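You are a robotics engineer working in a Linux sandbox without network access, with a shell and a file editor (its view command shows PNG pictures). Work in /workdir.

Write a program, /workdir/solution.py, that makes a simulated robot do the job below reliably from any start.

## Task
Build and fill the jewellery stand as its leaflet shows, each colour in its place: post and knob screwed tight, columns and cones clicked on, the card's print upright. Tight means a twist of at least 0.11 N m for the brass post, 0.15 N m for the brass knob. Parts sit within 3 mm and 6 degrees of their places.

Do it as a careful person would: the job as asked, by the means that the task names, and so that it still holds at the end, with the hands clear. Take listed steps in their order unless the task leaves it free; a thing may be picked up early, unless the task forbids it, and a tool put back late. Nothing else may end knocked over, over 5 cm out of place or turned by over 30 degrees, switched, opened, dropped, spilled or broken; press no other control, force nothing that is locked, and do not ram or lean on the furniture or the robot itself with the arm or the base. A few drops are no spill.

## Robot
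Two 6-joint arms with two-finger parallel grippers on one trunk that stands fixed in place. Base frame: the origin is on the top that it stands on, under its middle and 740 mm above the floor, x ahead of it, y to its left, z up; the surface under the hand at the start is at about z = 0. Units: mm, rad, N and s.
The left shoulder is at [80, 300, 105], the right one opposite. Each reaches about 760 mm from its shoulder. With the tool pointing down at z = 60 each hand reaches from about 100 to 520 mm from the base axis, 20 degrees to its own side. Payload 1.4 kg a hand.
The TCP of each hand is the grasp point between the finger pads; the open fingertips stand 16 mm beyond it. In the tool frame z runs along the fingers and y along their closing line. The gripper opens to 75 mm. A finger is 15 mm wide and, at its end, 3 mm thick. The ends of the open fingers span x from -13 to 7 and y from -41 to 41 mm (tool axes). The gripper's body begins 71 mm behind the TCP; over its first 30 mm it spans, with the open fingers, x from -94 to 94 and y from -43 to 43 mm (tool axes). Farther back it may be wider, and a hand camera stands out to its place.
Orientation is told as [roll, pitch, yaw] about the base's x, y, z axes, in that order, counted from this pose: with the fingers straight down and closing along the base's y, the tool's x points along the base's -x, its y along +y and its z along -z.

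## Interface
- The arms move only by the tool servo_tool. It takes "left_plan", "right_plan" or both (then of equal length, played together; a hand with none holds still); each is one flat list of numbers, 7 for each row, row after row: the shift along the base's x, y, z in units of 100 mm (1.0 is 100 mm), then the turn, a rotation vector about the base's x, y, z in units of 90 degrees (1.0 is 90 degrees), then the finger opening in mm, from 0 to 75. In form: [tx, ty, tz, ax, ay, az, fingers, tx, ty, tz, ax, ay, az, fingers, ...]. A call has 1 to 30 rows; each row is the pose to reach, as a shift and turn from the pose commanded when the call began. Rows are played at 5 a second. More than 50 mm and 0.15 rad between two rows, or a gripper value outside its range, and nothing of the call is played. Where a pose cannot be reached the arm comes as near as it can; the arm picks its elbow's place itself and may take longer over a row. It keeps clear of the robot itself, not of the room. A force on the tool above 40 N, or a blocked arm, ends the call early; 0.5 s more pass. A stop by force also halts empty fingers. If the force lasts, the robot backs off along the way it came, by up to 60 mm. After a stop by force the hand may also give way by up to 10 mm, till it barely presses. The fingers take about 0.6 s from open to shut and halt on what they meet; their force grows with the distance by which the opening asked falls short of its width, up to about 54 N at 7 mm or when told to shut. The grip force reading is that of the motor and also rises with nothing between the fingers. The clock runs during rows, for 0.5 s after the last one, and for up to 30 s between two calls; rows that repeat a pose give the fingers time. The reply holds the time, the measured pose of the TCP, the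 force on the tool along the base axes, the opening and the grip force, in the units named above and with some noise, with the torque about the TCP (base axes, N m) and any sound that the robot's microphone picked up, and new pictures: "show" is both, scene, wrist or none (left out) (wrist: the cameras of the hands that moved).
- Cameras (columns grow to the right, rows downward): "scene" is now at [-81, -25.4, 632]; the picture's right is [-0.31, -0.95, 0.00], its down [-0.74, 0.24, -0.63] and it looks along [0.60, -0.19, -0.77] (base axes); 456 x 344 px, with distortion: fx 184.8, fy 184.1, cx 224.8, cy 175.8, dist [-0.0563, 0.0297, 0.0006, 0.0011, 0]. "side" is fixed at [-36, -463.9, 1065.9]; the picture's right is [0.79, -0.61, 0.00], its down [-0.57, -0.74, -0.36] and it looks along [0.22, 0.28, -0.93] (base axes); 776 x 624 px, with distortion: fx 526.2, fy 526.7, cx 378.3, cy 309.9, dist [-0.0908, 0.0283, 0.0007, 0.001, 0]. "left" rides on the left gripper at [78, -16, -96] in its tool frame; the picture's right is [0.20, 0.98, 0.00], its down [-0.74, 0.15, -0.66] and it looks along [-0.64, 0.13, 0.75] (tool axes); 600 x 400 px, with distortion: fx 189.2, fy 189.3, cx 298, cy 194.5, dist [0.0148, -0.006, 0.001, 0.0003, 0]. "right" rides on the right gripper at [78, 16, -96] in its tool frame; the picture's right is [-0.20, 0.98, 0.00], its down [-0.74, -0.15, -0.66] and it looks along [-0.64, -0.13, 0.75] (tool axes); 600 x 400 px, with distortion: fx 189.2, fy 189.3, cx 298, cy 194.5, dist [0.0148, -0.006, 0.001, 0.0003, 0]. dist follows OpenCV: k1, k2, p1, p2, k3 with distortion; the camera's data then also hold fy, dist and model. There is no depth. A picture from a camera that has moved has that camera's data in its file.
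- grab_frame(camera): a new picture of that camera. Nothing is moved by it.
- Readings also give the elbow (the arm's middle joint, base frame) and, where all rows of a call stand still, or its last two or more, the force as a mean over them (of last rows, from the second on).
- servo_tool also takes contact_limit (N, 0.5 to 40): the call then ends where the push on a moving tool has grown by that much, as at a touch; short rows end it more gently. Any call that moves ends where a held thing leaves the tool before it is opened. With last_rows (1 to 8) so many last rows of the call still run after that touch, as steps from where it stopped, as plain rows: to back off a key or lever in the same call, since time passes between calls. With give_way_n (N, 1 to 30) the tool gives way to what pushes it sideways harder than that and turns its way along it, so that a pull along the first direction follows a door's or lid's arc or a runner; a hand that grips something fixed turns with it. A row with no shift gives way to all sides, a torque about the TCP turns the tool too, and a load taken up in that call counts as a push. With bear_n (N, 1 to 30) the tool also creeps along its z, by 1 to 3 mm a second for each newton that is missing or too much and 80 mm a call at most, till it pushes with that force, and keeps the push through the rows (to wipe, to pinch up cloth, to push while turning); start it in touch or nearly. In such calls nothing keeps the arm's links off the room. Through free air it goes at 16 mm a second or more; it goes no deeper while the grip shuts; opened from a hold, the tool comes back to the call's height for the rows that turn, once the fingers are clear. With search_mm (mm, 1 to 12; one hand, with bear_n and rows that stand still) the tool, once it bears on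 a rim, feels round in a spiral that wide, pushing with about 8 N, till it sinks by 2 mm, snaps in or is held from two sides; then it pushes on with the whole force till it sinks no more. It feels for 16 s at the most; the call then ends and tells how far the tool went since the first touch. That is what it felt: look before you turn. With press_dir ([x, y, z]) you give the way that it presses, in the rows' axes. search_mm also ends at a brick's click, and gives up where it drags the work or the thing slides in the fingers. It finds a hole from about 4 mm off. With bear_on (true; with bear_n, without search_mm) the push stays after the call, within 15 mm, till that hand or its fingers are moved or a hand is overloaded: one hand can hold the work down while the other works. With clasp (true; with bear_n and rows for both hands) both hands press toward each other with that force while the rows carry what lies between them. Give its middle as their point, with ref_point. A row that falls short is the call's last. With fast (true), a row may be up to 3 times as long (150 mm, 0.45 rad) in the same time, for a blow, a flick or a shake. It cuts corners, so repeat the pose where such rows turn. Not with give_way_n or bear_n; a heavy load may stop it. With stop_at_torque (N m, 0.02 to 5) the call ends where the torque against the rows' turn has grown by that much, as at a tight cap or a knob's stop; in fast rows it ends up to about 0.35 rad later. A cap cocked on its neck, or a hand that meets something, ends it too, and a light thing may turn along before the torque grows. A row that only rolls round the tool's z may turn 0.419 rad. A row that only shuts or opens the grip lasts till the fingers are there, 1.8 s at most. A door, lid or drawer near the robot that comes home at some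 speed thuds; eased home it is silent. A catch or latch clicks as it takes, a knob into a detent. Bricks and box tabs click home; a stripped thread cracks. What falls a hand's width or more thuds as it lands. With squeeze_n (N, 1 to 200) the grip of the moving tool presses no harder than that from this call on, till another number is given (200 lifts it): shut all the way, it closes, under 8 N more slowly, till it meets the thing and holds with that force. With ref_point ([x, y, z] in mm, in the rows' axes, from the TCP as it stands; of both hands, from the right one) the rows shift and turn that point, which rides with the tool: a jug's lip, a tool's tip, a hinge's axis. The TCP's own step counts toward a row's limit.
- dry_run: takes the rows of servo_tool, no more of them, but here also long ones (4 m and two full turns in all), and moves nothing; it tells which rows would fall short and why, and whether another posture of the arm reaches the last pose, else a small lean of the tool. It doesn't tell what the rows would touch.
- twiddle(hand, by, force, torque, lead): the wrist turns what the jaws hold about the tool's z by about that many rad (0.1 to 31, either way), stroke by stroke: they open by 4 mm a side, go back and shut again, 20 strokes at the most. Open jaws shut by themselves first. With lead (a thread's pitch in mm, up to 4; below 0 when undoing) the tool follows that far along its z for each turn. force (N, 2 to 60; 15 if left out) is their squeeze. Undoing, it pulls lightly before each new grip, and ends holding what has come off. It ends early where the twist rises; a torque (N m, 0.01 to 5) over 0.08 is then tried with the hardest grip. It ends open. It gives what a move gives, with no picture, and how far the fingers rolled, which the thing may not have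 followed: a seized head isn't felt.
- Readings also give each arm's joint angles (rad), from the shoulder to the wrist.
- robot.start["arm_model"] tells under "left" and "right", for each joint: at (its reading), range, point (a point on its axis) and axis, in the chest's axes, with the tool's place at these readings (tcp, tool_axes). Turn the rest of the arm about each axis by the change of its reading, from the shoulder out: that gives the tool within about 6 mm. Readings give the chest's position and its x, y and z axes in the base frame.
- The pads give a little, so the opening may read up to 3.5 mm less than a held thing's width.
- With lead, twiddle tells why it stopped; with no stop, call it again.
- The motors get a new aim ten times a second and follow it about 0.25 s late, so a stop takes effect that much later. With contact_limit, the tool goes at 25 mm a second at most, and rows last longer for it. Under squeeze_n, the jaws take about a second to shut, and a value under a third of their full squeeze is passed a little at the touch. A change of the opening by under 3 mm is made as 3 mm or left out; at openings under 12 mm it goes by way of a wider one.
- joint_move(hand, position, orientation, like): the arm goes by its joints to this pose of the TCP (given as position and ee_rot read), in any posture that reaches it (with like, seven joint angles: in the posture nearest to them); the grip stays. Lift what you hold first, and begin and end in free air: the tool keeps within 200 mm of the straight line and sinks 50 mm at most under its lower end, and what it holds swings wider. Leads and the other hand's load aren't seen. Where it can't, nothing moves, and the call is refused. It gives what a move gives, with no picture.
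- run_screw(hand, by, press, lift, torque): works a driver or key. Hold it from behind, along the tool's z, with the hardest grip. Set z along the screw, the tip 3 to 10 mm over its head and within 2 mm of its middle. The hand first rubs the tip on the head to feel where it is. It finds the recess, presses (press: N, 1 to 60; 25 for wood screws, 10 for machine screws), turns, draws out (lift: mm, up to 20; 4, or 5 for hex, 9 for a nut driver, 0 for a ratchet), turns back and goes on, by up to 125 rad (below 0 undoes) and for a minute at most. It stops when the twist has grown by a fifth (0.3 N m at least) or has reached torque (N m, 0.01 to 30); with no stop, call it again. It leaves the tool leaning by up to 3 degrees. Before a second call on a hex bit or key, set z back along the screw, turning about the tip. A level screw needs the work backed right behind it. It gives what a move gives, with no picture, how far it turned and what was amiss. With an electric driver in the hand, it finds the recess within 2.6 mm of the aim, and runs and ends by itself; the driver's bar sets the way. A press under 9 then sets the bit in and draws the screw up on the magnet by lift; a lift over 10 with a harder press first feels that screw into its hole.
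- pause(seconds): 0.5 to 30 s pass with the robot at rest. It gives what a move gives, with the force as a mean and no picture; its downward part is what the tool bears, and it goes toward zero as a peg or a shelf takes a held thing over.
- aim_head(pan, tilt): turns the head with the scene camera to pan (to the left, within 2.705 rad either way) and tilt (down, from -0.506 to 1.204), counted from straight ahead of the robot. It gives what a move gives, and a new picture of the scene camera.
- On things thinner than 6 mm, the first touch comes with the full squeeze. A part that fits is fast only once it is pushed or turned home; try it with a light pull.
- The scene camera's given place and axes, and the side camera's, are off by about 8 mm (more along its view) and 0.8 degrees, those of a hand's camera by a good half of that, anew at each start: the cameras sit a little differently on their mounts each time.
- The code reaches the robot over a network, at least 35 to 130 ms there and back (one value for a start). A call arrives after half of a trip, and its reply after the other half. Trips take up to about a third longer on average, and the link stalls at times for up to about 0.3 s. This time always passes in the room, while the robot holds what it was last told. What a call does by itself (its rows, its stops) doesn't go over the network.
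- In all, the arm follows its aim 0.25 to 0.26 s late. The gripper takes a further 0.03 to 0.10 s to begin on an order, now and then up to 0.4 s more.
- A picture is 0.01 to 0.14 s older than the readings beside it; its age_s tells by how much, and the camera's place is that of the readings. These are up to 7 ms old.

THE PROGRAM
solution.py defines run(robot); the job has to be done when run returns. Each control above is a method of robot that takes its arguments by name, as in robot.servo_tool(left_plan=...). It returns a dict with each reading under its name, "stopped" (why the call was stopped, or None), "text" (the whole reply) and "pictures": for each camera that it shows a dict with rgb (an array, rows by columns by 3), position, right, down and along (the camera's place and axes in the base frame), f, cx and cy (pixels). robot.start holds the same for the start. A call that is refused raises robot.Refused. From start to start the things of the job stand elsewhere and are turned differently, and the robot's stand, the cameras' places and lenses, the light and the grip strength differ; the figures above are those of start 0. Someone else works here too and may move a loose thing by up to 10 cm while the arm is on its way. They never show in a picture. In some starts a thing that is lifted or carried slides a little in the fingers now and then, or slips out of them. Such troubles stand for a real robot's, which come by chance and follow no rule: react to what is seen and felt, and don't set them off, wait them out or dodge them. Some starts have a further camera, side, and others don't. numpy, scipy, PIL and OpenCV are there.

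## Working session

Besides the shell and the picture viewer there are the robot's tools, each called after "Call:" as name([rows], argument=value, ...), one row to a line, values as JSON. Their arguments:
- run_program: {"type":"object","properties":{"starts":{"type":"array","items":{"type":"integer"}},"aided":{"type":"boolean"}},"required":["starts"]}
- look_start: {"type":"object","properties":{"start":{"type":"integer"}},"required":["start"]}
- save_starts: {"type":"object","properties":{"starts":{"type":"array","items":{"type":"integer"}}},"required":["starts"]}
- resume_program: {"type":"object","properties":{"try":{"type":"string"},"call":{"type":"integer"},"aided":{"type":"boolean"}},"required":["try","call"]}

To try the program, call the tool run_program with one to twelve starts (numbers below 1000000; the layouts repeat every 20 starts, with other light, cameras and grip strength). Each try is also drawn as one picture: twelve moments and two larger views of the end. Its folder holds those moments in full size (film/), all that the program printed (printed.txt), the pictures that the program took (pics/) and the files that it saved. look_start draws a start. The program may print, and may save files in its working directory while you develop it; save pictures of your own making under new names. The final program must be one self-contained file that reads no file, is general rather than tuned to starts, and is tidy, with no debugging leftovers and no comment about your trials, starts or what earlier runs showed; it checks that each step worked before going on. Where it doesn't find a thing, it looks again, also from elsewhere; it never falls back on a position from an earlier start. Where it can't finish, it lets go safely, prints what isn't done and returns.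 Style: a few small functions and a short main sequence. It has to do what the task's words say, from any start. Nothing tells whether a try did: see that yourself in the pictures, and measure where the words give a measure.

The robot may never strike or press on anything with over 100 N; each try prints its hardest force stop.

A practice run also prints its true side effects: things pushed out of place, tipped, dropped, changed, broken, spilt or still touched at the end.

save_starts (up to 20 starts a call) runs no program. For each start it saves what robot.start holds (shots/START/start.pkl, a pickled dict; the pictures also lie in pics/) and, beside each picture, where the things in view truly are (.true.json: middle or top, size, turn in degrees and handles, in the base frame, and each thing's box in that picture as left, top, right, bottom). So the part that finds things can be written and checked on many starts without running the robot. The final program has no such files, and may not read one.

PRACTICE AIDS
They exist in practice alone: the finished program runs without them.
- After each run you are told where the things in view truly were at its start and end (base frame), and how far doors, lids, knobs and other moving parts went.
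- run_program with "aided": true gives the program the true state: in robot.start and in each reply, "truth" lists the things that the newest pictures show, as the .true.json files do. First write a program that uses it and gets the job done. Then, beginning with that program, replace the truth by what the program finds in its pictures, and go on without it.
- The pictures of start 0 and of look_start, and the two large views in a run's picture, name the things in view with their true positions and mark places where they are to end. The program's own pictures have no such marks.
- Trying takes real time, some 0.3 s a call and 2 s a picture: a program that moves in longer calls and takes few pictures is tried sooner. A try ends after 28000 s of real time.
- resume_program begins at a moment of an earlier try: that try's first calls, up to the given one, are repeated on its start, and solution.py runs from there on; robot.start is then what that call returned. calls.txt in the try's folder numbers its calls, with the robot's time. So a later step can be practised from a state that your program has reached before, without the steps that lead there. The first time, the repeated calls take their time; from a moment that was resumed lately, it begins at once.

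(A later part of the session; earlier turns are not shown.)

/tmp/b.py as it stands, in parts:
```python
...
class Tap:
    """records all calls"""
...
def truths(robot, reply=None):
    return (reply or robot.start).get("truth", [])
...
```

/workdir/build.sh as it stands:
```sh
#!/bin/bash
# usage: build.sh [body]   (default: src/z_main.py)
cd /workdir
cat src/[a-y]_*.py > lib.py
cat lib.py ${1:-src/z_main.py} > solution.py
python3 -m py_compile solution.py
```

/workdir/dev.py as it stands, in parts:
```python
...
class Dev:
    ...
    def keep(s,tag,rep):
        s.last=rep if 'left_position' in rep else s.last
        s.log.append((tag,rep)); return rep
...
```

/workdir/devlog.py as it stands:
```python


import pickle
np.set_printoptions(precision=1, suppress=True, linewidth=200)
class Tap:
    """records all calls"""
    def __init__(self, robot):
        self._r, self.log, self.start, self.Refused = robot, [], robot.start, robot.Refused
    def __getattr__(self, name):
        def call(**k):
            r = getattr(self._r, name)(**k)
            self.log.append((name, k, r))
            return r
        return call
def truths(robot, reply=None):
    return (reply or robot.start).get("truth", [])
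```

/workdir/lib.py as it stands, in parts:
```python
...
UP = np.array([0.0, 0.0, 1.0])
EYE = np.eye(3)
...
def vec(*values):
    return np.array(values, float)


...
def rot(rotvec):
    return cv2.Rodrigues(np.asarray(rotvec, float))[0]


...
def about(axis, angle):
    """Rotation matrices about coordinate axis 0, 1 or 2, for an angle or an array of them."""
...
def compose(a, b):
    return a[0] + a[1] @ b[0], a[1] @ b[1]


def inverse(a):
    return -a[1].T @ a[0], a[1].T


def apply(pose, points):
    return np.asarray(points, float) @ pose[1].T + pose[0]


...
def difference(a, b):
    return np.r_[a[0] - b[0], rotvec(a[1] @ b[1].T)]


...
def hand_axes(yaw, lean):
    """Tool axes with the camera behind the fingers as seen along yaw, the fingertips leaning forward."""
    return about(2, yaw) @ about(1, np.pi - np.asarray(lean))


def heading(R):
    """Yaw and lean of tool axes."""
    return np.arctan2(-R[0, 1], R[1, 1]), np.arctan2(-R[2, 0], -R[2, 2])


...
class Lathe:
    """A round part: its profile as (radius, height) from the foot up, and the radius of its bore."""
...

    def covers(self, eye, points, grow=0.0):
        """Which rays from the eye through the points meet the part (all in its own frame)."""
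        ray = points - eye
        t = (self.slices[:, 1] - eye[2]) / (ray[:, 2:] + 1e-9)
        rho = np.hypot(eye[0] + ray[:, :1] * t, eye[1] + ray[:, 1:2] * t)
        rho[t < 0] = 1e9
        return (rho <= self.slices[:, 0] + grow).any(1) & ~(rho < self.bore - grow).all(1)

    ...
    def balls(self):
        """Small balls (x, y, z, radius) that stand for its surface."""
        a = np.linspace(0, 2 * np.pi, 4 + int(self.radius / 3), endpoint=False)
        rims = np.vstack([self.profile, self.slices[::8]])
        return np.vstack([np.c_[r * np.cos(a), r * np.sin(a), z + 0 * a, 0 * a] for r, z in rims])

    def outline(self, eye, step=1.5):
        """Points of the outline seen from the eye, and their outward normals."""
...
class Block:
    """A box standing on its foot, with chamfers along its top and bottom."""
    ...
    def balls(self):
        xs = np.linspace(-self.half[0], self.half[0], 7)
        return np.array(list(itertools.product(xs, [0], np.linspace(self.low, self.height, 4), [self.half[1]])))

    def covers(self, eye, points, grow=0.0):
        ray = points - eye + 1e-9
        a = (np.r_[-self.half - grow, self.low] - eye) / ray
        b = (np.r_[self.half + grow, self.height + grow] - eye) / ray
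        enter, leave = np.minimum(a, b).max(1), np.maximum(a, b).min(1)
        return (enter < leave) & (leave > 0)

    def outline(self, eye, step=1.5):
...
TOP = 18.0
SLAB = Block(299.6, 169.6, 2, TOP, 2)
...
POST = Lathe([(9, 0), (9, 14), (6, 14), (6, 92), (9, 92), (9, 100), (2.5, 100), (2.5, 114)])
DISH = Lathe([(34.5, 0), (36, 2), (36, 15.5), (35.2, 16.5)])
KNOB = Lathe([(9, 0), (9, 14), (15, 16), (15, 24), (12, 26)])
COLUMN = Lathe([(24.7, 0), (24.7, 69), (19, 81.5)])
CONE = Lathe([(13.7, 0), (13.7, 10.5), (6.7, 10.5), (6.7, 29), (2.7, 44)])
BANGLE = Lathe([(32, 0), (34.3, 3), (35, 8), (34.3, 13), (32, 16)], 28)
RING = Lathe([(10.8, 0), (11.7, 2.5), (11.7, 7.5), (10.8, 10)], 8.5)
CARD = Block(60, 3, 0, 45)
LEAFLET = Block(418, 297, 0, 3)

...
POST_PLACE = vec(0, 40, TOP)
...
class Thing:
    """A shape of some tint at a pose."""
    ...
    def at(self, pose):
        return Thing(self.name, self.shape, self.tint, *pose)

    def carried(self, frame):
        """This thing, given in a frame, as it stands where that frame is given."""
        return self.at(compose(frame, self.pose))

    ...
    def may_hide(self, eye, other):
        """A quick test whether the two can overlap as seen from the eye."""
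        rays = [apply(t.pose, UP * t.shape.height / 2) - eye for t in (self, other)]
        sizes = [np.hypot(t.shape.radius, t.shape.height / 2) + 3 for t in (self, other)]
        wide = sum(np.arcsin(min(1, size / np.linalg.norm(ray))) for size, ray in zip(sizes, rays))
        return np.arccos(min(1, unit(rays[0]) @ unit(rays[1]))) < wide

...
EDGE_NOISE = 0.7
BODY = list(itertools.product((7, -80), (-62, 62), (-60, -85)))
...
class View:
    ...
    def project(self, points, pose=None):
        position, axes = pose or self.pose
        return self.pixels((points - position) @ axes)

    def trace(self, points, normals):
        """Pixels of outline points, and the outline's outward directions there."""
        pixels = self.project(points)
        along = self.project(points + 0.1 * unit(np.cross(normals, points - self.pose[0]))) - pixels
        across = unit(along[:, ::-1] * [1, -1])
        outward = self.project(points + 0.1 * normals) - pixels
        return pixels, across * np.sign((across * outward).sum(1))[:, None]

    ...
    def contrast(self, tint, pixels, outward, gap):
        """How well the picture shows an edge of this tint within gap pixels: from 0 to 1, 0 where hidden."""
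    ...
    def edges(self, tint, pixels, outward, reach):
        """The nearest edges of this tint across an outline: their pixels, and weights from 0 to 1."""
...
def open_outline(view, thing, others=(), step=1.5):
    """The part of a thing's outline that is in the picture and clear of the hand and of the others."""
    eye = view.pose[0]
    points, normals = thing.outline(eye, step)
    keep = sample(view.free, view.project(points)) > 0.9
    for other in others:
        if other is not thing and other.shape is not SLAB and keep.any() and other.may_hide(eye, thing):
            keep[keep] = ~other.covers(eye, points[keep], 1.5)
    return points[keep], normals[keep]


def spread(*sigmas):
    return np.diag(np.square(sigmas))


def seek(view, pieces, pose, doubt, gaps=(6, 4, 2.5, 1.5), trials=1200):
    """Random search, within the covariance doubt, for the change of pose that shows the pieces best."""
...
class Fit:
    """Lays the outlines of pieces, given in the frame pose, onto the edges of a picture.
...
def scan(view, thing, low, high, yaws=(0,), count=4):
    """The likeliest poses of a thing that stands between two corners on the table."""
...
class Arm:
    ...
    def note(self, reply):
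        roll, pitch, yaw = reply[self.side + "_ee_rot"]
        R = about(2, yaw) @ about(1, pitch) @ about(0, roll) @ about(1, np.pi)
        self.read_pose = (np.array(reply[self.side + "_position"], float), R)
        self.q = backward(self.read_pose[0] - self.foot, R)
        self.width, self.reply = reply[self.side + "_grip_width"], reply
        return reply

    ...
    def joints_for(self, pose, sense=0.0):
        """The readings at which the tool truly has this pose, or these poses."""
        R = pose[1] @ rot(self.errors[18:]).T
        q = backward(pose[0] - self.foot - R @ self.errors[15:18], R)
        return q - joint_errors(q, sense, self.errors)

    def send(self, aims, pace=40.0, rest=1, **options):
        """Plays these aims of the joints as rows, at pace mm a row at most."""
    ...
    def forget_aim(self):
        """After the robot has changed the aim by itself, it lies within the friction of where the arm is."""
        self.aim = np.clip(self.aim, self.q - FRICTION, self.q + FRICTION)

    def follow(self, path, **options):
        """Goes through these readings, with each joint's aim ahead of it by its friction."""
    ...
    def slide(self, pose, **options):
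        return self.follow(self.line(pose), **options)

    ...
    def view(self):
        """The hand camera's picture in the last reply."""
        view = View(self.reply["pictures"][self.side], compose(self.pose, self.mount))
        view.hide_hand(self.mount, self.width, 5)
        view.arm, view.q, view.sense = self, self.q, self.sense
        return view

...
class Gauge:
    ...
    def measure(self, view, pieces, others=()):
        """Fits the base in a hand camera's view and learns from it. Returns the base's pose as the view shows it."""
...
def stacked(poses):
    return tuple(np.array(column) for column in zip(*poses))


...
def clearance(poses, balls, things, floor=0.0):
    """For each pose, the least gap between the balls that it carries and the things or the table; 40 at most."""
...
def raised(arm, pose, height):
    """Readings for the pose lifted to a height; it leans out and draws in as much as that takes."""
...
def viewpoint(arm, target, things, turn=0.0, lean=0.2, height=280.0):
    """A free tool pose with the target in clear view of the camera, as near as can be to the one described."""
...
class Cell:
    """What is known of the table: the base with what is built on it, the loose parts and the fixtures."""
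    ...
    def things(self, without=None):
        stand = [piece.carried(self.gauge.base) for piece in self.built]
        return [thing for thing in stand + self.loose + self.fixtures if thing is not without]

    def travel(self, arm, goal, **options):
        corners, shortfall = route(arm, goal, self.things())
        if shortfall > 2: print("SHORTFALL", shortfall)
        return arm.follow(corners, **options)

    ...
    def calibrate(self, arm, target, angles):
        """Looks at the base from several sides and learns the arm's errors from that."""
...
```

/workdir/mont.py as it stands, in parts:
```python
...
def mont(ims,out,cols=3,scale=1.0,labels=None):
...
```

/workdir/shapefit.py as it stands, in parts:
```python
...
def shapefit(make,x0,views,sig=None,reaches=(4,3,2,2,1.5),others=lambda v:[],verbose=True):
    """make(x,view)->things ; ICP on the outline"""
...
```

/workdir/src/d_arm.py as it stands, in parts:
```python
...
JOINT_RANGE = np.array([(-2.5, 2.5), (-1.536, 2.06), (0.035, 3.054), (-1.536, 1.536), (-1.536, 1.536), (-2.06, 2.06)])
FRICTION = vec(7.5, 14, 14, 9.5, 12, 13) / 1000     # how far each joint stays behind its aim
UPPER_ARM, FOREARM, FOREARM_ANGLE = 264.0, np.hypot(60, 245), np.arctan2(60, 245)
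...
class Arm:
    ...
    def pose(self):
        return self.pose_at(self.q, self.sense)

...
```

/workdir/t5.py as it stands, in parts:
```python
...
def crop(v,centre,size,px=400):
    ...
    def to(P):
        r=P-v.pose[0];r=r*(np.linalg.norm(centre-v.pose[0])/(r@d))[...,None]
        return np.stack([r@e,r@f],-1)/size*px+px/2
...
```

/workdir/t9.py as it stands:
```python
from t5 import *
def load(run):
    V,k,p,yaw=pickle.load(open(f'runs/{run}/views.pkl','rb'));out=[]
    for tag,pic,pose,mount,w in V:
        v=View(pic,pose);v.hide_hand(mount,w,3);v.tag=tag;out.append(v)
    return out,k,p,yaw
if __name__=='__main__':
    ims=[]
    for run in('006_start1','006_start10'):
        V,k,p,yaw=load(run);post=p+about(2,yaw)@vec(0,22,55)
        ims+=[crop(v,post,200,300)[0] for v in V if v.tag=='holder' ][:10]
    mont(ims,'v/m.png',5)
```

View /workdir/v/m.png

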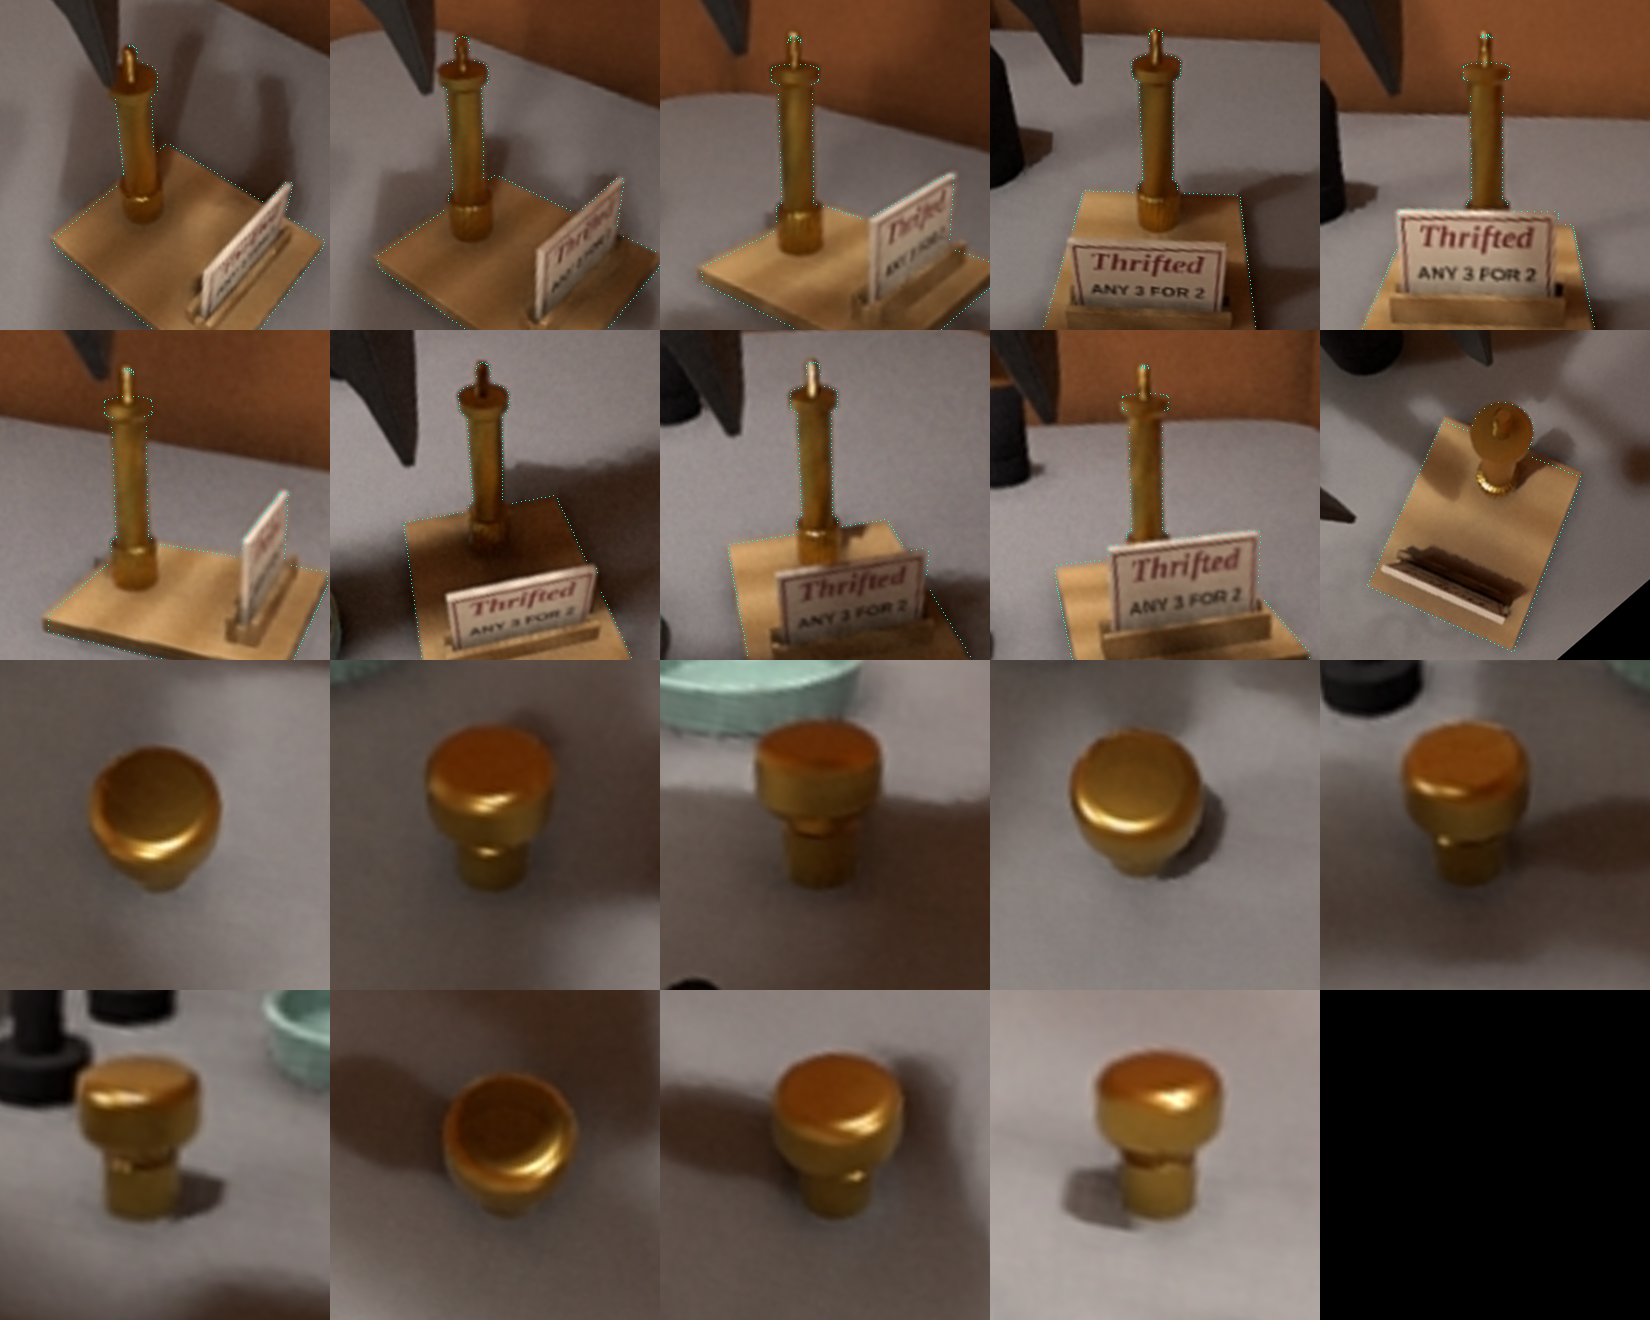

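```bash
cd /workdir; python3 - <<'E'
s=open('src/b_shapes.py').read()
s=s.replace('''    def covers(self, eye, points, grow=0.0):
        """Which rays from the eye through the points meet the part (all in its own frame)."""''','''    def covers(self, eye, points, grow=0.0, far=np.inf):
        """Which rays from the eye through the points meet the part (in its own frame) within far lengths."""''')
s=s.replace("        rho[t < 0] = 1e9\n        return (rho <= self.slices[:, 0] + grow).any(1) & ~(rho < self.bore - grow).all(1)",
"        meets = (rho <= self.slices[:, 0] + grow) & (t > 0) & (t < far)\n        return meets.any(1) & ~(rho < self.bore - grow).all(1)")
s=s.replace('''    def covers(self, eye, points, grow=0.0):
        ray = points - eye + 1e-9''','''    def covers(self, eye, points, grow=0.0, far=np.inf):
        ray = points - eye + 1e-9''')
s=s.replace("return (enter < leave) & (leave > 0)","return (enter < leave) & (leave > 0) & (enter < far)")
s=s.replace('''    def covers(self, eye, points, grow=0.0):
        back = inverse(self.pose)
        return self.shape.covers(apply(back, eye), apply(back, points), grow)
''','''    def hides(self, eye, points, tint):
        """Which outline points of this tint lie behind the thing, or before it without contrast."""
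        back, far = inverse(self.pose), np.inf if tint == self.tint else 0.98
        return self.shape.covers(apply(back, eye), apply(back, points), 1.2, far)
''')
open('src/b_shapes.py','w').write(s)
s=open('src/c_vision.py').read()
s=s.replace('''        if other is not thing and other.shape is not SLAB and keep.any() and other.may_hide(eye, thing):
            keep[keep] = ~other.covers(eye, points[keep], 1.5)''','''        if other is not thing and keep.any() and other.may_hide(eye, thing):
            keep[keep] = ~other.hides(eye, points[keep], thing.tint)''')
open('src/c_vision.py','w').write(s)
s=open('src/d_arm.py').read()
s=s.replace("FRICTION = vec(7.5, 14, 14, 9.5, 12, 13) / 1000 ","FRICTION = vec(5.7, 11.5, 12.5, 9.5, 10.5, 11) / 1000")
open('src/d_arm.py','w').write(s)
E
cat src/[a-y]_*.py > lib.py
cat >> shapefit.py <<'E'
def jointfit(make,x0,views,doubt,sig=None,reaches=(4,3,3,2,2,2,1.5),others=lambda v:[],tolerance=None):
    """make(x)->pieces in the frame v.B (prior mean), v.ch = start change"""
    x0=np.array(x0,float);x=x0.copy();sig=np.ones(len(x))*5 if sig is None else np.array(sig,float);W=np.linalg.inv(doubt)
    for reach in reaches:
        H=np.diag(1/sig**2);g=(x-x0)/sig**2;res=[]
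        Ds=[make(x+e*.05) for e in np.eye(len(x))];P0=make(x)
        for v in views:
            f=Fit(v,P0,v.B,doubt,others(v),reaches=(reach,),start=getattr(v,'ch',None));v.ch=f.change;v.P=f.pose;v.f=f
            if f.share<.35: continue
            T=[t.carried(v.P) for t in P0];A=[];b=[]
            for i,t in enumerate(T):
                P,N=open_outline(v,t,T+others(v),t.shape.step)
                if len(P)<3: continue
                px,o=v.trace(P,N);fo,w=v.edges(t.tint,px,o,reach);r=((px-fo)*o).sum(1);J=np.zeros((len(P),len(x)))
                for k,d in enumerate(Ds):
                    P2,N2=d[i].carried(v.P).outline(v.pose[0],t.shape.step)
                    j=cKDTree(np.c_[P2,N2*5]).query(np.c_[P,N*5])[1]
                    P2=P+N*((P2[j]-P)*(N+N2[j])/2).sum(1)[:,None]
                    J[:,k]=np.clip(((v.project(P2)-px)*o).sum(1)/.05,-4,4)
                push=np.stack([((v.project(P+.01*e)-px)*o).sum(1) for e in EYE],1)/.01
                w=np.sqrt(w/(1+(4*r/reach)**2))/EDGE_NOISE;A.append(np.c_[J,push,np.cross(P-v.P[0],push)]*w[:,None]);b.append(r*w)
            A=np.vstack(A);b=np.concatenate(b);Jx,Jp=A[:,:-6],A[:,-6:];C=np.linalg.inv(Jp.T@Jp+W);res.append(b)
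            H+=Jx.T@Jx-Jx.T@Jp@C@Jp.T@Jx;g+=Jx.T@b-Jx.T@Jp@C@(Jp.T@b+W@v.ch)
        x=x-np.linalg.solve(H,g)
    b=np.concatenate(res);print(len(res),np.sqrt((b[b!=0]**2).mean()).round(2),x,'+-',np.sqrt(np.diag(np.linalg.inv(H))))
    return x
E
python3 - <<'E'
s=open('/workdir/shapefit.py').read()
a=s.index("if __name__");b=s.index("def jointfit")
open('/workdir/shapefit.py','w').write(s[:a]+s[b:])
E
cat > t10.py <<'E'
from shapefit import *
from t9 import load
np.set_printoptions(precision=1)
def pieces(x):
    L,W,H,py,cy,r1,h1,r2,r3,za,zb,r4,z4,px,sl,sw,sh=x
    return [Thing('board',Block(L,W,0,H),'brass',(0,0,0)),Thing('post',Lathe([(r1,0),(r1,h1),(r2,h1),(r2,za),(r3,za),(r3,zb),(r4,zb),(r4,z4-1),(r4-1,z4)]),'brass',(px,py,8)),Thing('card',CARD,'light',(0,cy,8)),Thing('slot',Block(68,13,0,12),'brass',(0,cy,8))]
x=[90,106,8,32,-33,10.3,21,7.7,10.6,84,89,2.9,103,0,68,13,12]
V=[]
for run in('006_start1','006_start10'):
    W,k,p,yaw=load(run)
    for v in W:
        if v.tag=='holder': v.B=(p+about(2,yaw)@vec(0,30,0),about(2,yaw));V.append(v)
d=spread(8,8,1.,.005,.005,.03)
for v in V: v.ch=seek(v,pieces(x)[:3],v.B,d)
x=jointfit(pieces,x,V,d)
for v in V[::3]: print(v.f.open,v.f.matched,v.ch[:3],v.ch[3:]*1e3)
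def knob(x):
    r1,h1,r2,za,r3,zb,zc,r4,z4=x
    return [Thing('k',Lathe([(r1,0),(r1,h1),(r2,za),(r3,zb),(r3,zc),(r4,z4)]),'brass',(0,0,0))]
W,k,p,yaw=load('006_start1');K=[v for v in W if v.tag=='knob'];x=[8,15,11,17,12.5,19,28,10,31];d=spread(5,5,1,.004,.004,1e-4)
for v in K: v.B=k[0];v.ch=seek(v,knob(x),v.B,d)
x=jointfit(knob,x,K,d)
for v in K: print(v.f.open,v.f.matched,v.ch[:3],v.ch[3:]*1e3)
ims=[]
for v in K[::2]:
    T=[t.carried(v.P) for t in knob(x)];im,to=crop(v,v.P[0]+UP*15,60,300)
    for a in to(open_outline(v,T[0],T,1.5)[0]): cv2.circle(im,tuple(a.round().astype(int)),0,(255,255,0),-1)
    ims.append(im)
mont(ims,'v/m.png',5)
E
python3 t10.py
```

```text
23 0.29 [ 92.1 112.    6.2  31.1 -35.2  10.5  20.7   7.8  10.8  84.4  89.5   2.9 103.9  -0.2  68.   13.   12. ] +- [0.2 0.2 0.2 0.1 0.1 0.2 0.3 0.  0.1 0.2 0.2 0.1 0.3 0.1 5.  5.  5. ]
[236  92  86   0] [174  76  86   0] [-3.6 -6.5  0.5] [-7.4  2.8 -1.4]
[209 147  84   6] [150  81  64   0] [-1.9 -9.1  1.7] [ -4.5   4.9 -12.9]
[250 149  87   0] [145 138  47   0] [-1.7 -2.3 -1.6] [-12.8  -0.7   3.8]
[247  80  86   3] [191  79  73   2] [-4.1 -6.3  2.1] [-5.9 -4.6 -0.4]
[244  67  86   0] [155  18  86   0] [11.5 -5.4 -0.1] [ -3.2  13.7 -19.5]
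[227 142  84   6] [169  80  74   3] [12.8 -8.5  3. ] [ -3.1  13.7 -22.7]
[237 153  86   0] [128 135  23   0] [14.6 -3.1  0.9] [-9.6  7.2 -5. ]
[210  67  86   0] [143  62  15   0] [12.3 -3.2  0.5] [ -8.1  -0.7 -11.3]
9 0.26 [ 7.6 15.  12.1 18.  12.7 20.2 28.1 11.7 29.9] +- [0.1 5.  0.2 0.4 0.1 0.4 0.3 0.2 0.2]
[96] [87] [-0.7  3.6 -0.3] [-0.5  0.5 -0. ]
[104] [96] [-0.5  1.8  0.9] [-1.6  1.1  0. ]
[108] [92] [0.3 1.4 1.1] [-1.2  0.1  0. ]
[100] [81] [-1.   3.8  0.2] [-0.5  0.1  0. ]
[106] [97] [-0.8  3.8 -0. ] [-0.9 -0.6  0. ]
[108] [87] [-0.7  5.5 -0.6] [-0.3  0.2  0. ]
[98] [57] [-2.3  2.9 -1.3] [-0.4 -0.3  0. ]
[106] [62] [-2.2  0.7 -0.1] [-0.1 -0.6 -0. ]
[106] [106] [-0.7  0.4  0.7] [-0.3 -0.  -0. ]
```

View /workdir/v/m.png

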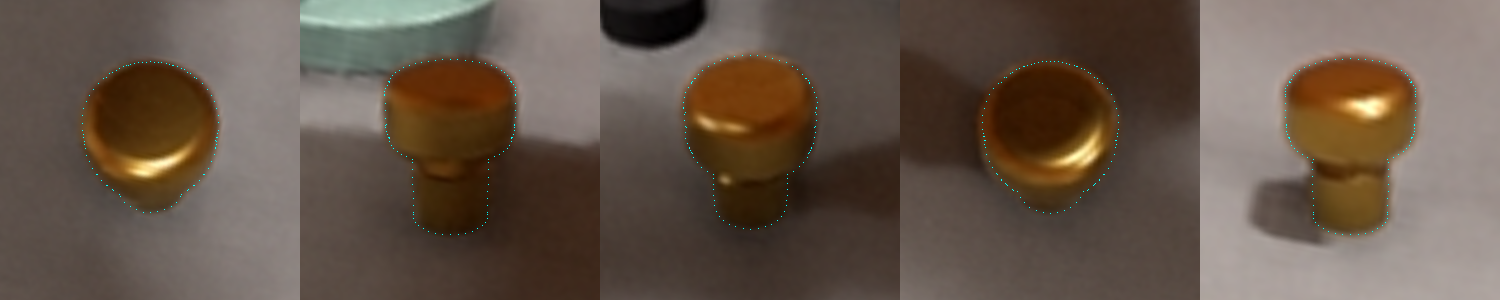

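```bash
cd /workdir; python3 - <<'E'
import re
s=open('src/b_shapes.py').read()
s=re.sub(r'POST = Lathe.*','POST = Lathe([(10.5, 0), (10.5, 20.7), (7.8, 20.7), (7.8, 84.6), (10.8, 84.6), (10.8, 89.7), (2.9, 89.7), (2.9, 103.7)])',s)
s=re.sub(r'KNOB = Lathe.*','KNOB = Lathe([(7.6, 0), (7.6, 17.8), (12.1, 18), (12.7, 20), (12.7, 28.1), (11.7, 29.9)])',s)
s=s.replace("LEAFLET = ","BOARD = Block(92, 112, 0, 7.5)\nLEAFLET = ")
open('src/b_shapes.py','w').write(s)
E
cat > src/g_hand.py <<'E'


# ---------------------------------------------------------------- gripping

class Grip:
    """How a kind of part is held.

    The pads meet it at this height and the fingertips go depth below that; aside is how far from
    its axis. It is width thick there, and the fingers come to it with this opening.
    """

    def __init__(self, height, depth, width, opening, leans, aside=0.0):
        self.height, self.depth, self.width, self.opening = height, depth, width, opening
        self.leans, self.aside = leans, aside

    def tool(self, foot, yaw, lean):
        """The tool's pose on a part that stands at foot."""
        R = hand_axes(yaw, lean)
        pad = vec(0, self.aside, 16 - (self.depth - 6 * abs(np.sin(lean))) / np.cos(lean))
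        return foot + UP * self.height - R @ pad, R


GRIPS = {POST: Grip(87, 14, 21.6, 50, (0, 0.1, 0.2)),
         DISH: Grip(10, 5.5, 3, 22, (0, 0.1, 0.2), 34.6),
         KNOB: Grip(24, 12, 25.4, 45, (0, 0.1, 0.2)),
         COLUMN: Grip(50, 16, 49.4, 75, (0.1, 0.2, 0.3, 0.4)),
         BANGLE: Grip(8, 6.5, 70, 75, (0, 0.1, 0.2, 0.3)),
         CONE: Grip(22, 8.5, 13.4, 40, (0, 0.1, 0.2, 0.3)),
         RING: Grip(5, 3.8, 23.4, 42, (0, 0.1, 0.2)),
         CARD: Grip(36, 10, 3, 24, (0, 0.1, 0.2))}


def lifted(pose, height):
    return pose[0] + UP * height, pose[1]


def yaw_of(R):
    return np.arctan2(R[1, 0], R[0, 0])


def best_stance(arm, poses, rise, opening, things):
    """Of these tool poses, the one best reached from rise above it; with its cost."""
    costs, poses = 0, stacked(poses)
    paths = [arm.joints_for(lifted(poses, height)) for height in (0, rise)]
    room = np.minimum(*map(leeway, paths))
    gaps = np.min([clearance(lifted(poses, height), arm.balls(opening), things, -100)
                   for height in np.linspace(0, rise, 4)], 0)
    costs = (0.5 * np.nan_to_num(paths[0][:, 5]) ** 2 + 0.02 * np.maximum(18 - gaps, 0) ** 2 + 100 * (gaps < 1)
             + 20 * np.maximum(0.12 - room, 0) + 1000 * (room < 0.02))
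    best = np.argmin(costs)
    return (poses[0][best], poses[1][best]), costs[best]
E
cat > x2.py <<'E'
def say(*a):
    print(*a)
def brief(r):
    keep=[l for l in r['text'].split('\n') if not l.startswith(('left_','right_','chest','head','time'))]
    s='right'
    return 't%.0f F%s M%s w%.1f f%.0f | %s | %s'%(r['time'],r[s+'_force'],r[s+'_moment'],r[s+'_grip_width'],r[s+'_grip_force'],r['stopped'],' '.join(keep)[:600])
SC=np.array([1,1,1,1e3,1e3,1e3])
def locate(c,view,things,doubt,wide=False):
    pose=things[0].pose;pieces=[t.carried(inverse(pose)) for t in things];others=[t for t in c.things() if t not in things]
    f=Fit(view,pieces,pose,doubt,others,start=seek(view,pieces,pose,doubt) if wide else None)
    for t,p in zip(things,pieces): t.pose=compose(f.pose,p.pose)
    say('  locate',things[0].name,f.open,f.matched,f.change*SC);return f
def settle(a,pose,tip,tol=.8):
    for i in range(4):
        e=apply(a.pose,tip)-apply(pose,tip)
        if np.hypot(*e[:2])<tol and abs(e[2])<1.5 or i==3: break
        a.slide(pose)
    say('  settled',i,e)
def inhand(c,a,view,keep=False):
    tool=compose(view.pose,inverse(a.mount));T=np.kron(np.eye(2),tool[1]);d=T@spread(3,1,3,.02,.08,.02)@T.T
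    w=a.held.carried(tool);f=Fit(view,[w.at((np.zeros(3),EYE))],w.pose,d,[])
    say('  inhand',f.open,f.matched,T.T@f.change*SC,'+-',np.sqrt(np.diag(T.T@f.doubt@T))*SC)
def pick(c,a,things,lean,rise,yaws=None):
    t=things[0];g=GRIPS[t.shape];others=c.things(t)
    yaws=np.radians(np.arange(0,360,15)) if yaws is None else yaws
    pose,cost=best_stance(a,[g.tool(t.pose[0],y,lean) for y in yaws],rise,g.opening,others);yaw=heading(pose[1])[0]
    say('pick',t.name,'yaw %.2f cost %.1f'%(yaw,cost));a.opening=g.opening
    c.travel(a,lifted(pose,rise),show='wrist');v=a.view();y0=yaw_of(t.pose[1])
    locate(c,v,things,spread(8,8,1,.004,.004,.03),True)
    if t.shape is CARD: yaw+=yaw_of(t.pose[1])-y0
    pose=g.tool(t.pose[0],yaw,lean)
    a.slide(lifted(pose,rise-8),pace=15)
    a.slide(pose,pace=12,show='wrist');locate(c,a.view(),things,spread(2,2,.7,.004,.004,.01))
    pose=g.tool(t.pose[0],yaw,lean);settle(a,pose,np.zeros(3),1.5)
    a.opening=0;r=a.send([a.aim],rest=4,show='wrist');say('  shut',brief(r))
    v=a.view();locate(c,v,[t],spread(2,2,.5,.004,.004,.01))
    a.held=t.carried(inverse(a.pose));c.loose.remove(t);say('  held',a.held.pose[0]);inhand(c,a,v)
    r=a.slide(lifted(a.pose,rise),pace=12,show='wrist');say('  up',brief(r));inhand(c,a,a.view())
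def tool_for(a,foot,yaw):
    """tool pose that puts the held part upright at foot, tool heading yaw"""
    up=a.held.pose[1][:,2];R=hand_axes(yaw,np.arctan2(-up[0],-up[2]));n=R@up
    R=rot(np.cross(n,UP))@R
    return foot-R@a.held.pose[0],R
def hover(c,a,place,peg,rise,yaws=None):
    foot=apply(c.gauge.base,place);others=[t for t in c.things() if t.shape is not SLAB and np.hypot(*(t.pose[0]-foot)[:2])>5]
    yaws=np.radians(np.arange(0,360,15)) if yaws is None else yaws
    pose,cost=best_stance(a,[tool_for(a,foot,y) for y in yaws],rise,GRIPS[a.held.shape].opening,others);yaw=heading(pose[1])[0]
    say('put',a.held.name,'yaw %.2f cost %.1f'%(yaw,cost))
    c.travel(a,lifted(pose,rise),show='wrist')
    for h in(peg+3,None):
        v=a.view();b=c.gauge.measure(v,c.built,[a.held.carried(a.pose)]);f=c.gauge.last;say('  base',f.open,f.matched,f.change*SC);inhand(c,a,v)
        pose=tool_for(a,apply(b,place),yaw)
        if h: a.slide(lifted(pose,h),pace=8,show='wrist')
    settle(a,lifted(pose,peg+2),a.held.pose[0]);return pose
def off(a,pose): return apply(a.pose,a.held.pose[0])-apply(pose,a.held.pose[0])
def setup(robot):
    robot=Tap(robot); c=Cell(robot); a=c.right; b=c.gauge.base[0]
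    a.follow([raised(a,a.pose,220)])
    c.calibrate(a,b,[(0,.3,300),(-.9,.15,250),(-1.4,.35,230),(0,0,230),(1.4,.35,230),(.8,.15,250)])
    N={}
    for t in truths(robot):
        p=vec(*t['centre'])*[1,1,0];n=t['name']
        if n=='price card':
            R=about(2,np.radians(t['yaw']));B=(p+R@vec(0,35,0),R)
            for x in(Thing('board',BOARD,'brass',(0,0,0)),Thing('post',POST,'brass',(0,31,8)),Thing('card',CARD,'light',(0,-35,8))): c.loose.append(x.carried(B))
        elif 'column' in n: c.loose.append(Thing('column',COLUMN,'black',p))
        elif 'cone' in n: c.loose.append(Thing('cone',CONE,'black',p))
        elif 'dish' in n: c.loose.append(Thing('dish',DISH,'mint',p))
        elif 'bangle' in n: c.loose.append(Thing(n,BANGLE,{'white':'light'}.get(n.split()[0],n.split()[0]),p))
        elif 'ring' in n: c.loose.append(Thing(n,RING,{'gold':'brass'}.get(n.split()[0],n.split()[0]),p))
    c.travel(a,viewpoint(a,vec(230,-470,0),c.things()),show='wrist');v=a.view();k=Thing('knob',KNOB,'brass',(0,0,0))
    fs=[Fit(v,[k],p,spread(4,4,1,.004,.004,1e-4),c.things()) for p in scan(v,k,vec(120,-580),vec(360,-380))]
    c.loose.append(k.at(max(fs,key=lambda f:f.matched.sum()).pose));say('knob',c.loose[-1].pose[0])
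    return robot,c,a
def get(c,*names): return [next(t for t in c.loose if t.name==n) for n in names]
E
cat > x2b.py <<'E'
def run(robot):
    robot,c,a=setup(robot)
    try:
        # touch the table and the base
        a.opening=0
        for p in(apply(c.gauge.base,[-30,-5,TOP]),apply(c.gauge.base,[0,-125,0])):
            pose=(p+UP*16,hand_axes(0.9 if p[2]<1 else 0,0));c.travel(a,lifted(pose,30));a.slide(lifted(pose,5),pace=8);z=[]
            for h in(2,0,-2,-4,-7,-10):
                r=a.slide(lifted(pose,h));z.append('%.1f/%.0f'%(a.pose[0][2]-pose[0][2],r['right_force'][2]))
            say('touch',z);a.slide(lifted(pose,30))
        pick(c,a,get(c,'post','board','card'),0,35)
        pose=hover(c,a,POST_PLACE,10.4,25)
        r=a.send([a.aim],bear_n=8,search_mm=5,show='wrist');say('search',off(a,pose),brief(r));a.forget_aim();inhand(c,a,a.view())
        for i in range(3):
            r=a.note(robot.twiddle(hand='right',by=20,lead=1.0,torque=0.2));say('twiddle',off(a,pose),brief(r));a.forget_aim()
            robot.grab_frame(camera='right')
            if 'twist' in r['text']: break
        a.opening=50;a.send([a.aim],rest=2);a.slide(lifted(a.pose,35),pace=10,show='wrist')
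        t=a.held.at((apply(c.gauge.base,POST_PLACE),EYE));a.held=None;locate(c,a.view(),[t],spread(2,2,3,.02,.02,.001))
    finally: pickle.dump(robot.log,open('log.pkl','wb'))
E
cat devlog.py x2.py x2b.py > /tmp/b.py; ./build.sh /tmp/b.py; sed -i '/print(arm.side, p is not None/d' src/f_cell.py; ./build.sh /tmp/b.py
```

```text
(no output)
```

Call:
run_program(starts=[1], aided=true)

```text
start 1: the program crashed; ended at 42 s after 26 calls; force stops 0; side effects: none; picture: runs/007_start1/film.png
truly, at the start (base frame, mm): marble base middle [306.0, -234.0, 19.0], turned -99.0 degrees; red bangle middle [435.0, 6.0, 8.0], turned 177.0 degrees; yellow bangle middle [249.0, 8.0, 8.0], turned -176.0 degrees; green bangle middle [351.0, 113.0, 8.0], turned -170.0 degrees; blue bangle middle [251.0, 119.0, 8.0], turned 172.0 degrees; white bangle middle [454.0, 155.0, 8.0], turned -179.0 degrees; purple bangle middle [345.0, 7.0, 8.0], turned -179.0 degrees; gold ring middle [270.0, 233.0, 5.0], turned 166.0 degrees; pink ring middle [491.0, 81.0, 5.0], turned -177.0 degrees; teal ring middle [127.0, 72.0, 5.0], turned -167.0 degrees; trinket dish middle [352.0, -512.0, 8.0], turned -158.0 degrees; price card middle [364.0, -662.0, 31.0], turned -85.0 degrees; bangle column middle [447.0, -445.0, 41.0], turned -105.0 degrees; bangle column middle [473.0, -536.0, 41.0], turned -85.0 degrees; ring cone middle [166.0, -424.0, 22.0], turned -104.0 degrees; ring cone middle [297.0, -431.0, 22.0], turned -101.0 degrees
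truly, at the end (base frame, mm): marble base middle [306.0, -234.0, 19.0], turned -99.0 degrees; red bangle middle [435.0, 6.0, 8.0], turned 177.0 degrees; yellow bangle middle [249.0, 8.0, 8.0], turned -176.0 degrees; green bangle middle [351.0, 113.0, 8.0], turned -170.0 degrees; blue bangle middle [251.0, 119.0, 8.0], turned 172.0 degrees; white bangle middle [454.0, 155.0, 8.0], turned -179.0 degrees; purple bangle middle [345.0, 7.0, 8.0], turned -179.0 degrees; gold ring middle [270.0, 233.0, 5.0], turned 166.0 degrees; pink ring middle [491.0, 81.0, 5.0], turned -177.0 degrees; teal ring middle [127.0, 72.0, 5.0], turned -167.0 degrees; trinket dish middle [352.0, -512.0, 8.0], turned -158.0 degrees; price card middle [364.0, -662.0, 31.0], turned -85.0 degrees; bangle column middle [447.0, -445.0, 41.0], turned -105.0 degrees; bangle column middle [473.0, -536.0, 41.0], turned -85.0 degrees; ring cone middle [166.0, -424.0, 22.0], turned -104.0 degrees; ring cone middle [297.0, -431.0, 22.0], turned -101.0 degrees
knob [ 237.2 -486.3   -0.3]
touch ['1.8/2', '0.6/3', '-0.5/6', '-0.6/7', '-0.8/9', '-1.0/12']
touch ['31.7/1', '31.6/0', '31.6/2', '31.6/2', '31.5/1', '31.5/1']
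pick post yaw -0.00 cost 1022.4
Traceback (most recent call last):
  File "solution.py", line 995, in run
    pick(c,a,get(c,'post','board','card'),0,35)
    ~~~~^^^^^^^^^^^^^^^^^^^^^^^^^^^^^^^^^^^^^^^
  File "solution.py", line 937, in pick
    c.travel(a,lifted(pose,rise),show='wrist');v=a.view();y0=yaw_of(t.pose[1])
    ~~~~~~~~^^^^^^^^^^^^^^^^^^^^^^^^^^^^^^^^^^
  File "solution.py", line 822, in travel
    corners, shortfall = route(arm, goal, self.things())
                         ~~~~~^^^^^^^^^^^^^^^^^^^^^^^^^^
  File "solution.py", line 748, in route
    raise Trouble("a pose is out of reach")
<run_path>.Trouble: a pose is out of reach
```

```bash
cd /workdir; python3 - <<'E'
import pickle
L=pickle.load(open('runs/007_start1/log.pkl','rb'))
for n,k,r in L[-9:-5]: print(n,r['stopped'],[l for l in r['text'].split('\n') if not l.startswith(('left_','chest','head','right_f','right_m','right_g','right_e'))])
s=open('x2.py').read()
s=s.replace('''def pick(c,a,things,lean,rise,yaws=None):
    t=things[0];g=GRIPS[t.shape];others=c.things(t)
    yaws=np.radians(np.arange(0,360,15)) if yaws is None else yaws
    pose,cost=best_stance(a,[g.tool(t.pose[0],y,lean) for y in yaws],rise,g.opening,others);yaw=heading(pose[1])[0]
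    say('pick',t.name,'yaw %.2f cost %.1f'%(yaw,cost));''','''def pick(c,a,things,leans,rise,yaws=None):
    t=things[0];g=GRIPS[t.shape];others=c.things(t)
    yaws=np.radians(np.arange(0,360,15)) if yaws is None else yaws
    pose,cost=min([best_stance(a,[g.tool(t.pose[0],y,lean) for y in yaws],rise,g.opening,others) for lean in leans],key=lambda x:x[1]+3*abs(heading(x[0][1])[1]-leans[0]));yaw,lean=heading(pose[1])
    say('pick',t.name,'yaw %.2f lean %.2f cost %.1f'%(yaw,lean,cost));''')
open('x2.py','w').write(s)
E
cat > x2b.py <<'E'
def release(a,g,rise):
    a.opening=g;a.send([a.aim],rest=2);r=a.slide(lifted(a.pose,rise),pace=10,show='wrist');return r
def screw(c,a,t,torque):
    g=GRIPS[t.shape]
    pose,cost=best_stance(a,[g.tool(t.pose[0],y,0) for y in np.radians(np.arange(0,360,15))],20,g.opening,c.things(t));yaw=heading(pose[1])[0]
    say('screw yaw %.2f cost %.1f'%(yaw,cost));c.travel(a,lifted(pose,20),show='wrist');locate(c,a.view(),[t],spread(2,2,3,.01,.01,.001))
    pose=g.tool(t.pose[0],yaw,0);a.slide(pose,pace=8);settle(a,pose,np.zeros(3))
    for i in range(3):
        r=a.note(a.robot.twiddle(hand='right',by=20,lead=1.0,torque=torque));say('twiddle',difference(a.pose,pose)*SC,brief(r));a.forget_aim()
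        a.robot.grab_frame(camera='right')
        if 'twist' in r['text']: break
    release(a,g.opening,20);locate(c,a.view(),[t],spread(2,2,3,.02,.02,.001));say('z',t.pose[0][2])
def run(robot):
    robot,c,a=setup(robot)
    try:
        pick(c,a,get(c,'post','board','card'),np.arange(0,.7,.1),35)
        pose=hover(c,a,POST_PLACE,10.4,25)
        r=a.send([a.aim],bear_n=8,search_mm=5,press_dir=[0,0,-1],show='wrist');say('search',off(a,pose),brief(r));a.forget_aim();inhand(c,a,a.view())
        t=a.held.carried(a.pose);a.held=None;release(a,50,20)
        locate(c,a.view(),[t],spread(2,2,3,.02,.02,.001));say('z',t.pose[0][2]);c.loose.append(t)
        screw(c,a,t,.2)
    finally: pickle.dump(robot.log,open('log.pkl','wb'))
E
cat devlog.py x2.py x2b.py > /tmp/b.py; ./build.sh /tmp/b.py
```

```text
servo_tool None ['time: 35.6', 'right_position: [191.3, -207.5, 49.1]', 'right_joint angles: [0.675, -0.248, 0.0, 2.342, 1.021, 1.587, -0.168]', "right hand out of reach, approached as far as the arm can: row 8 (row 8: the arm would meet the robot's body; short by 8.0 mm and 0.07 rad)", "right joints allow a turn about the tool's z of: [0.0, -1.92]"]
servo_tool None ['time: 36.5', 'right_position: [192.3, -206.7, 48.9]', 'right_joint angles: [0.679, -0.246, 0.0, 2.342, 1.016, 1.588, -0.175]', "right hand out of reach, approached as far as the arm can: row 1 (row 1: the arm would meet the robot's body; short by 7.0 mm and 0.017 rad)", "right joints allow a turn about the tool's z of: [0.0, -1.92]"]
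servo_tool None ['time: 37.3', 'right_position: [192.4, -206.8, 48.9]', 'right_joint angles: [0.679, -0.246, 0.0, 2.342, 1.016, 1.588, -0.176]', "right hand out of reach, approached as far as the arm can: row 1 (row 1: the arm would meet the robot's body; short by 31.0 mm and 0.07 rad)", "right joints allow a turn about the tool's z of: [0.0, -1.92]"]
servo_tool None ['time: 38.1', 'right_position: [192.4, -206.9, 48.8]', 'right_joint angles: [0.679, -0.246, 0.0, 2.342, 1.016, 1.588, -0.176]', "right hand out of reach, approached as far as the arm can: row 1 (row 1: the arm would meet the robot's body; short by 33.0 mm and 0.07 rad)", "right joints allow a turn about the tool's z of: [0.0, -1.92]"]
```

Call:
run_program(starts=[1], aided=true)

```text
start 1: the program ran to its end; ended at 85 s after 37 calls; force stops 0; side effects: none; picture: runs/008_start1/film.png
truly, at the start (base frame, mm): marble base middle [306.0, -234.0, 19.0], turned -99.0 degrees; red bangle middle [435.0, 6.0, 8.0], turned 177.0 degrees; yellow bangle middle [249.0, 8.0, 8.0], turned -176.0 degrees; green bangle middle [351.0, 113.0, 8.0], turned -170.0 degrees; blue bangle middle [251.0, 119.0, 8.0], turned 172.0 degrees; white bangle middle [454.0, 155.0, 8.0], turned -179.0 degrees; purple bangle middle [345.0, 7.0, 8.0], turned -179.0 degrees; gold ring middle [270.0, 233.0, 5.0], turned 166.0 degrees; pink ring middle [491.0, 81.0, 5.0], turned -177.0 degrees; teal ring middle [127.0, 72.0, 5.0], turned -167.0 degrees; trinket dish middle [352.0, -512.0, 8.0], turned -158.0 degrees; price card middle [364.0, -662.0, 31.0], turned -85.0 degrees; bangle column middle [447.0, -445.0, 41.0], turned -105.0 degrees; bangle column middle [473.0, -536.0, 41.0], turned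 -85.0 degrees; ring cone middle [166.0, -424.0, 22.0], turned -104.0 degrees; ring cone middle [297.0, -431.0, 22.0], turned -101.0 degrees
truly, at the end (base frame, mm): marble base middle [306.0, -234.0, 19.0], turned -99.0 degrees; red bangle middle [435.0, 6.0, 8.0], turned 177.0 degrees; yellow bangle middle [249.0, 8.0, 8.0], turned -176.0 degrees; green bangle middle [351.0, 113.0, 8.0], turned -170.0 degrees; blue bangle middle [251.0, 119.0, 8.0], turned 172.0 degrees; white bangle middle [454.0, 155.0, 8.0], turned -179.0 degrees; purple bangle middle [345.0, 7.0, 8.0], turned -179.0 degrees; gold ring middle [270.0, 233.0, 5.0], turned 166.0 degrees; pink ring middle [491.0, 81.0, 5.0], turned -177.0 degrees; teal ring middle [127.0, 72.0, 5.0], turned -167.0 degrees; trinket dish middle [352.0, -512.0, 8.0], turned -158.0 degrees; price card middle [364.0, -662.0, 31.0], turned -85.0 degrees; bangle column middle [447.0, -445.0, 41.0], turned -105.0 degrees; bangle column middle [473.0, -536.0, 41.0], turned -85.0 degrees; ring cone middle [166.0, -424.0, 22.0], turned -104.0 degrees; ring cone middle [297.0, -431.0, 22.0], turned -101.0 degrees
knob [ 236.8 -485.8   -0.2]
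pick post yaw -0.79 lean 0.50 cost 0.2
  locate post [101 156 107] [100  91  91] [ -7.   -3.3   2.8 -10.   -1.6  -4. ]
  locate post [123 209 162] [ 77 117 155] [-1.6 -1.5  0.9 -2.  -0.   2.4]
  settled 3 [-0.6  1.5 -6.3]
  shut t33 F[1.6, -2.0, -0.5] M[-0.02, -0.03, -0.06] w20.2 f53 | None | right joints allow a turn about the tool's z of: [2.094, -2.094]
  locate post [52] [36] [-0.6 -0.4  0.   0.4 -0.5  0. ]
  held [36.6 -1.4 75.5]
  inhand [122] [55] [ 0.8  0.3 -3.5 -4.8 40.8  2.8] +- [ 0.7  0.3  1.5 11.6 35.7 17.7]
  up t34 F[-5.9, 5.1, -4.5] M[-0.04, -0.05, -0.01] w20.2 f52 | None | right joints allow a turn about the tool's z of: [2.094, -2.094]
  inhand [123] [97] [ 1.4  0.4 -4.3 -8.6 70.1  5.3] +- [ 0.5  0.2  1.  11.5 31.4 17.3]
put post yaw 0.26 cost 0.0
  base [160   0  54  52  20   0   0   0] [150   0  48  48  18   0   0   0] [ 0.5  1.2  1.2  0.1 -3.7  2.6]
  inhand [129] [92] [  0.3  -0.    1.1 -13.5 111.8   9.3] +- [ 0.3  0.1  0.5 12.3 35.1 16.7]
  base [158   0  54  56  10   0   0   0] [150   0  47  52   9   0   0   0] [-1.3 -0.1  0.2 -2.   2.4 -1.9]
  inhand [127] [90] [  0.5  -0.1   0.6 -12.1 103.1   8.1] +- [ 0.4  0.2  0.5 12.1 35.  16.9]
  settled 3 [-2.  -0.9 -1.2]
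search [ 6.2  1.9 11. ] t60 F[2.1, -0.1, 9.1] M[0.17, 0.0, 0.13] w20.2 f53 | None | right joints allow a turn about the tool's z of: [2.269, -2.094] the right tool went since the first touch: [-3.6, -4.3, -1.0]
  inhand [128] [84] [ 7.  -0.1 -5.5  2.1 75.7 -1.2] +- [ 0.4  0.1  0.6 10.9 23.3 17.2]
  locate post [128] [9] [-0.5 -0.4 -2.4 13.2  1.   0. ]
z 26.747016815559057
screw yaw 0.26 cost 0.0
  locate post [157] [0] [0. 0. 0. 0. 0. 0.]
  settled 3 [-33.2 -14.  -31.2]
twiddle [-33.3 -13.6 -30.7 -67.1 141.9  -2.7] t78 F[1.6, 1.6, -1.3] M[-0.07, -0.03, -0.05] w0.0 f6 | the jaws are shut, and hold nothing | fingers rolled: 0.0 strokes: 0 stopped: the jaws are shut, and hold nothing
twiddle [-33.1 -13.7 -30.6 -66.6 140.   -2.7] t80 F[1.5, 1.3, -1.5] M[-0.05, 0.0, 0.01] w0.0 f6 | the jaws are shut, and hold nothing | fingers rolled: 0.0 strokes: 0 stopped: the jaws are shut, and hold nothing
twiddle [-33.  -13.7 -30.5 -65.5 140.3  -4.8] t82 F[1.5, -0.1, -1.1] M[-0.02, -0.05, 0.03] w0.0 f6 | the jaws are shut, and hold nothing | fingers rolled: 0.0 strokes: 0 stopped: the jaws are shut, and hold nothing
  locate post [151] [0] [0. 0. 0. 0. 0. 0.]
z 26.747016815559057
```

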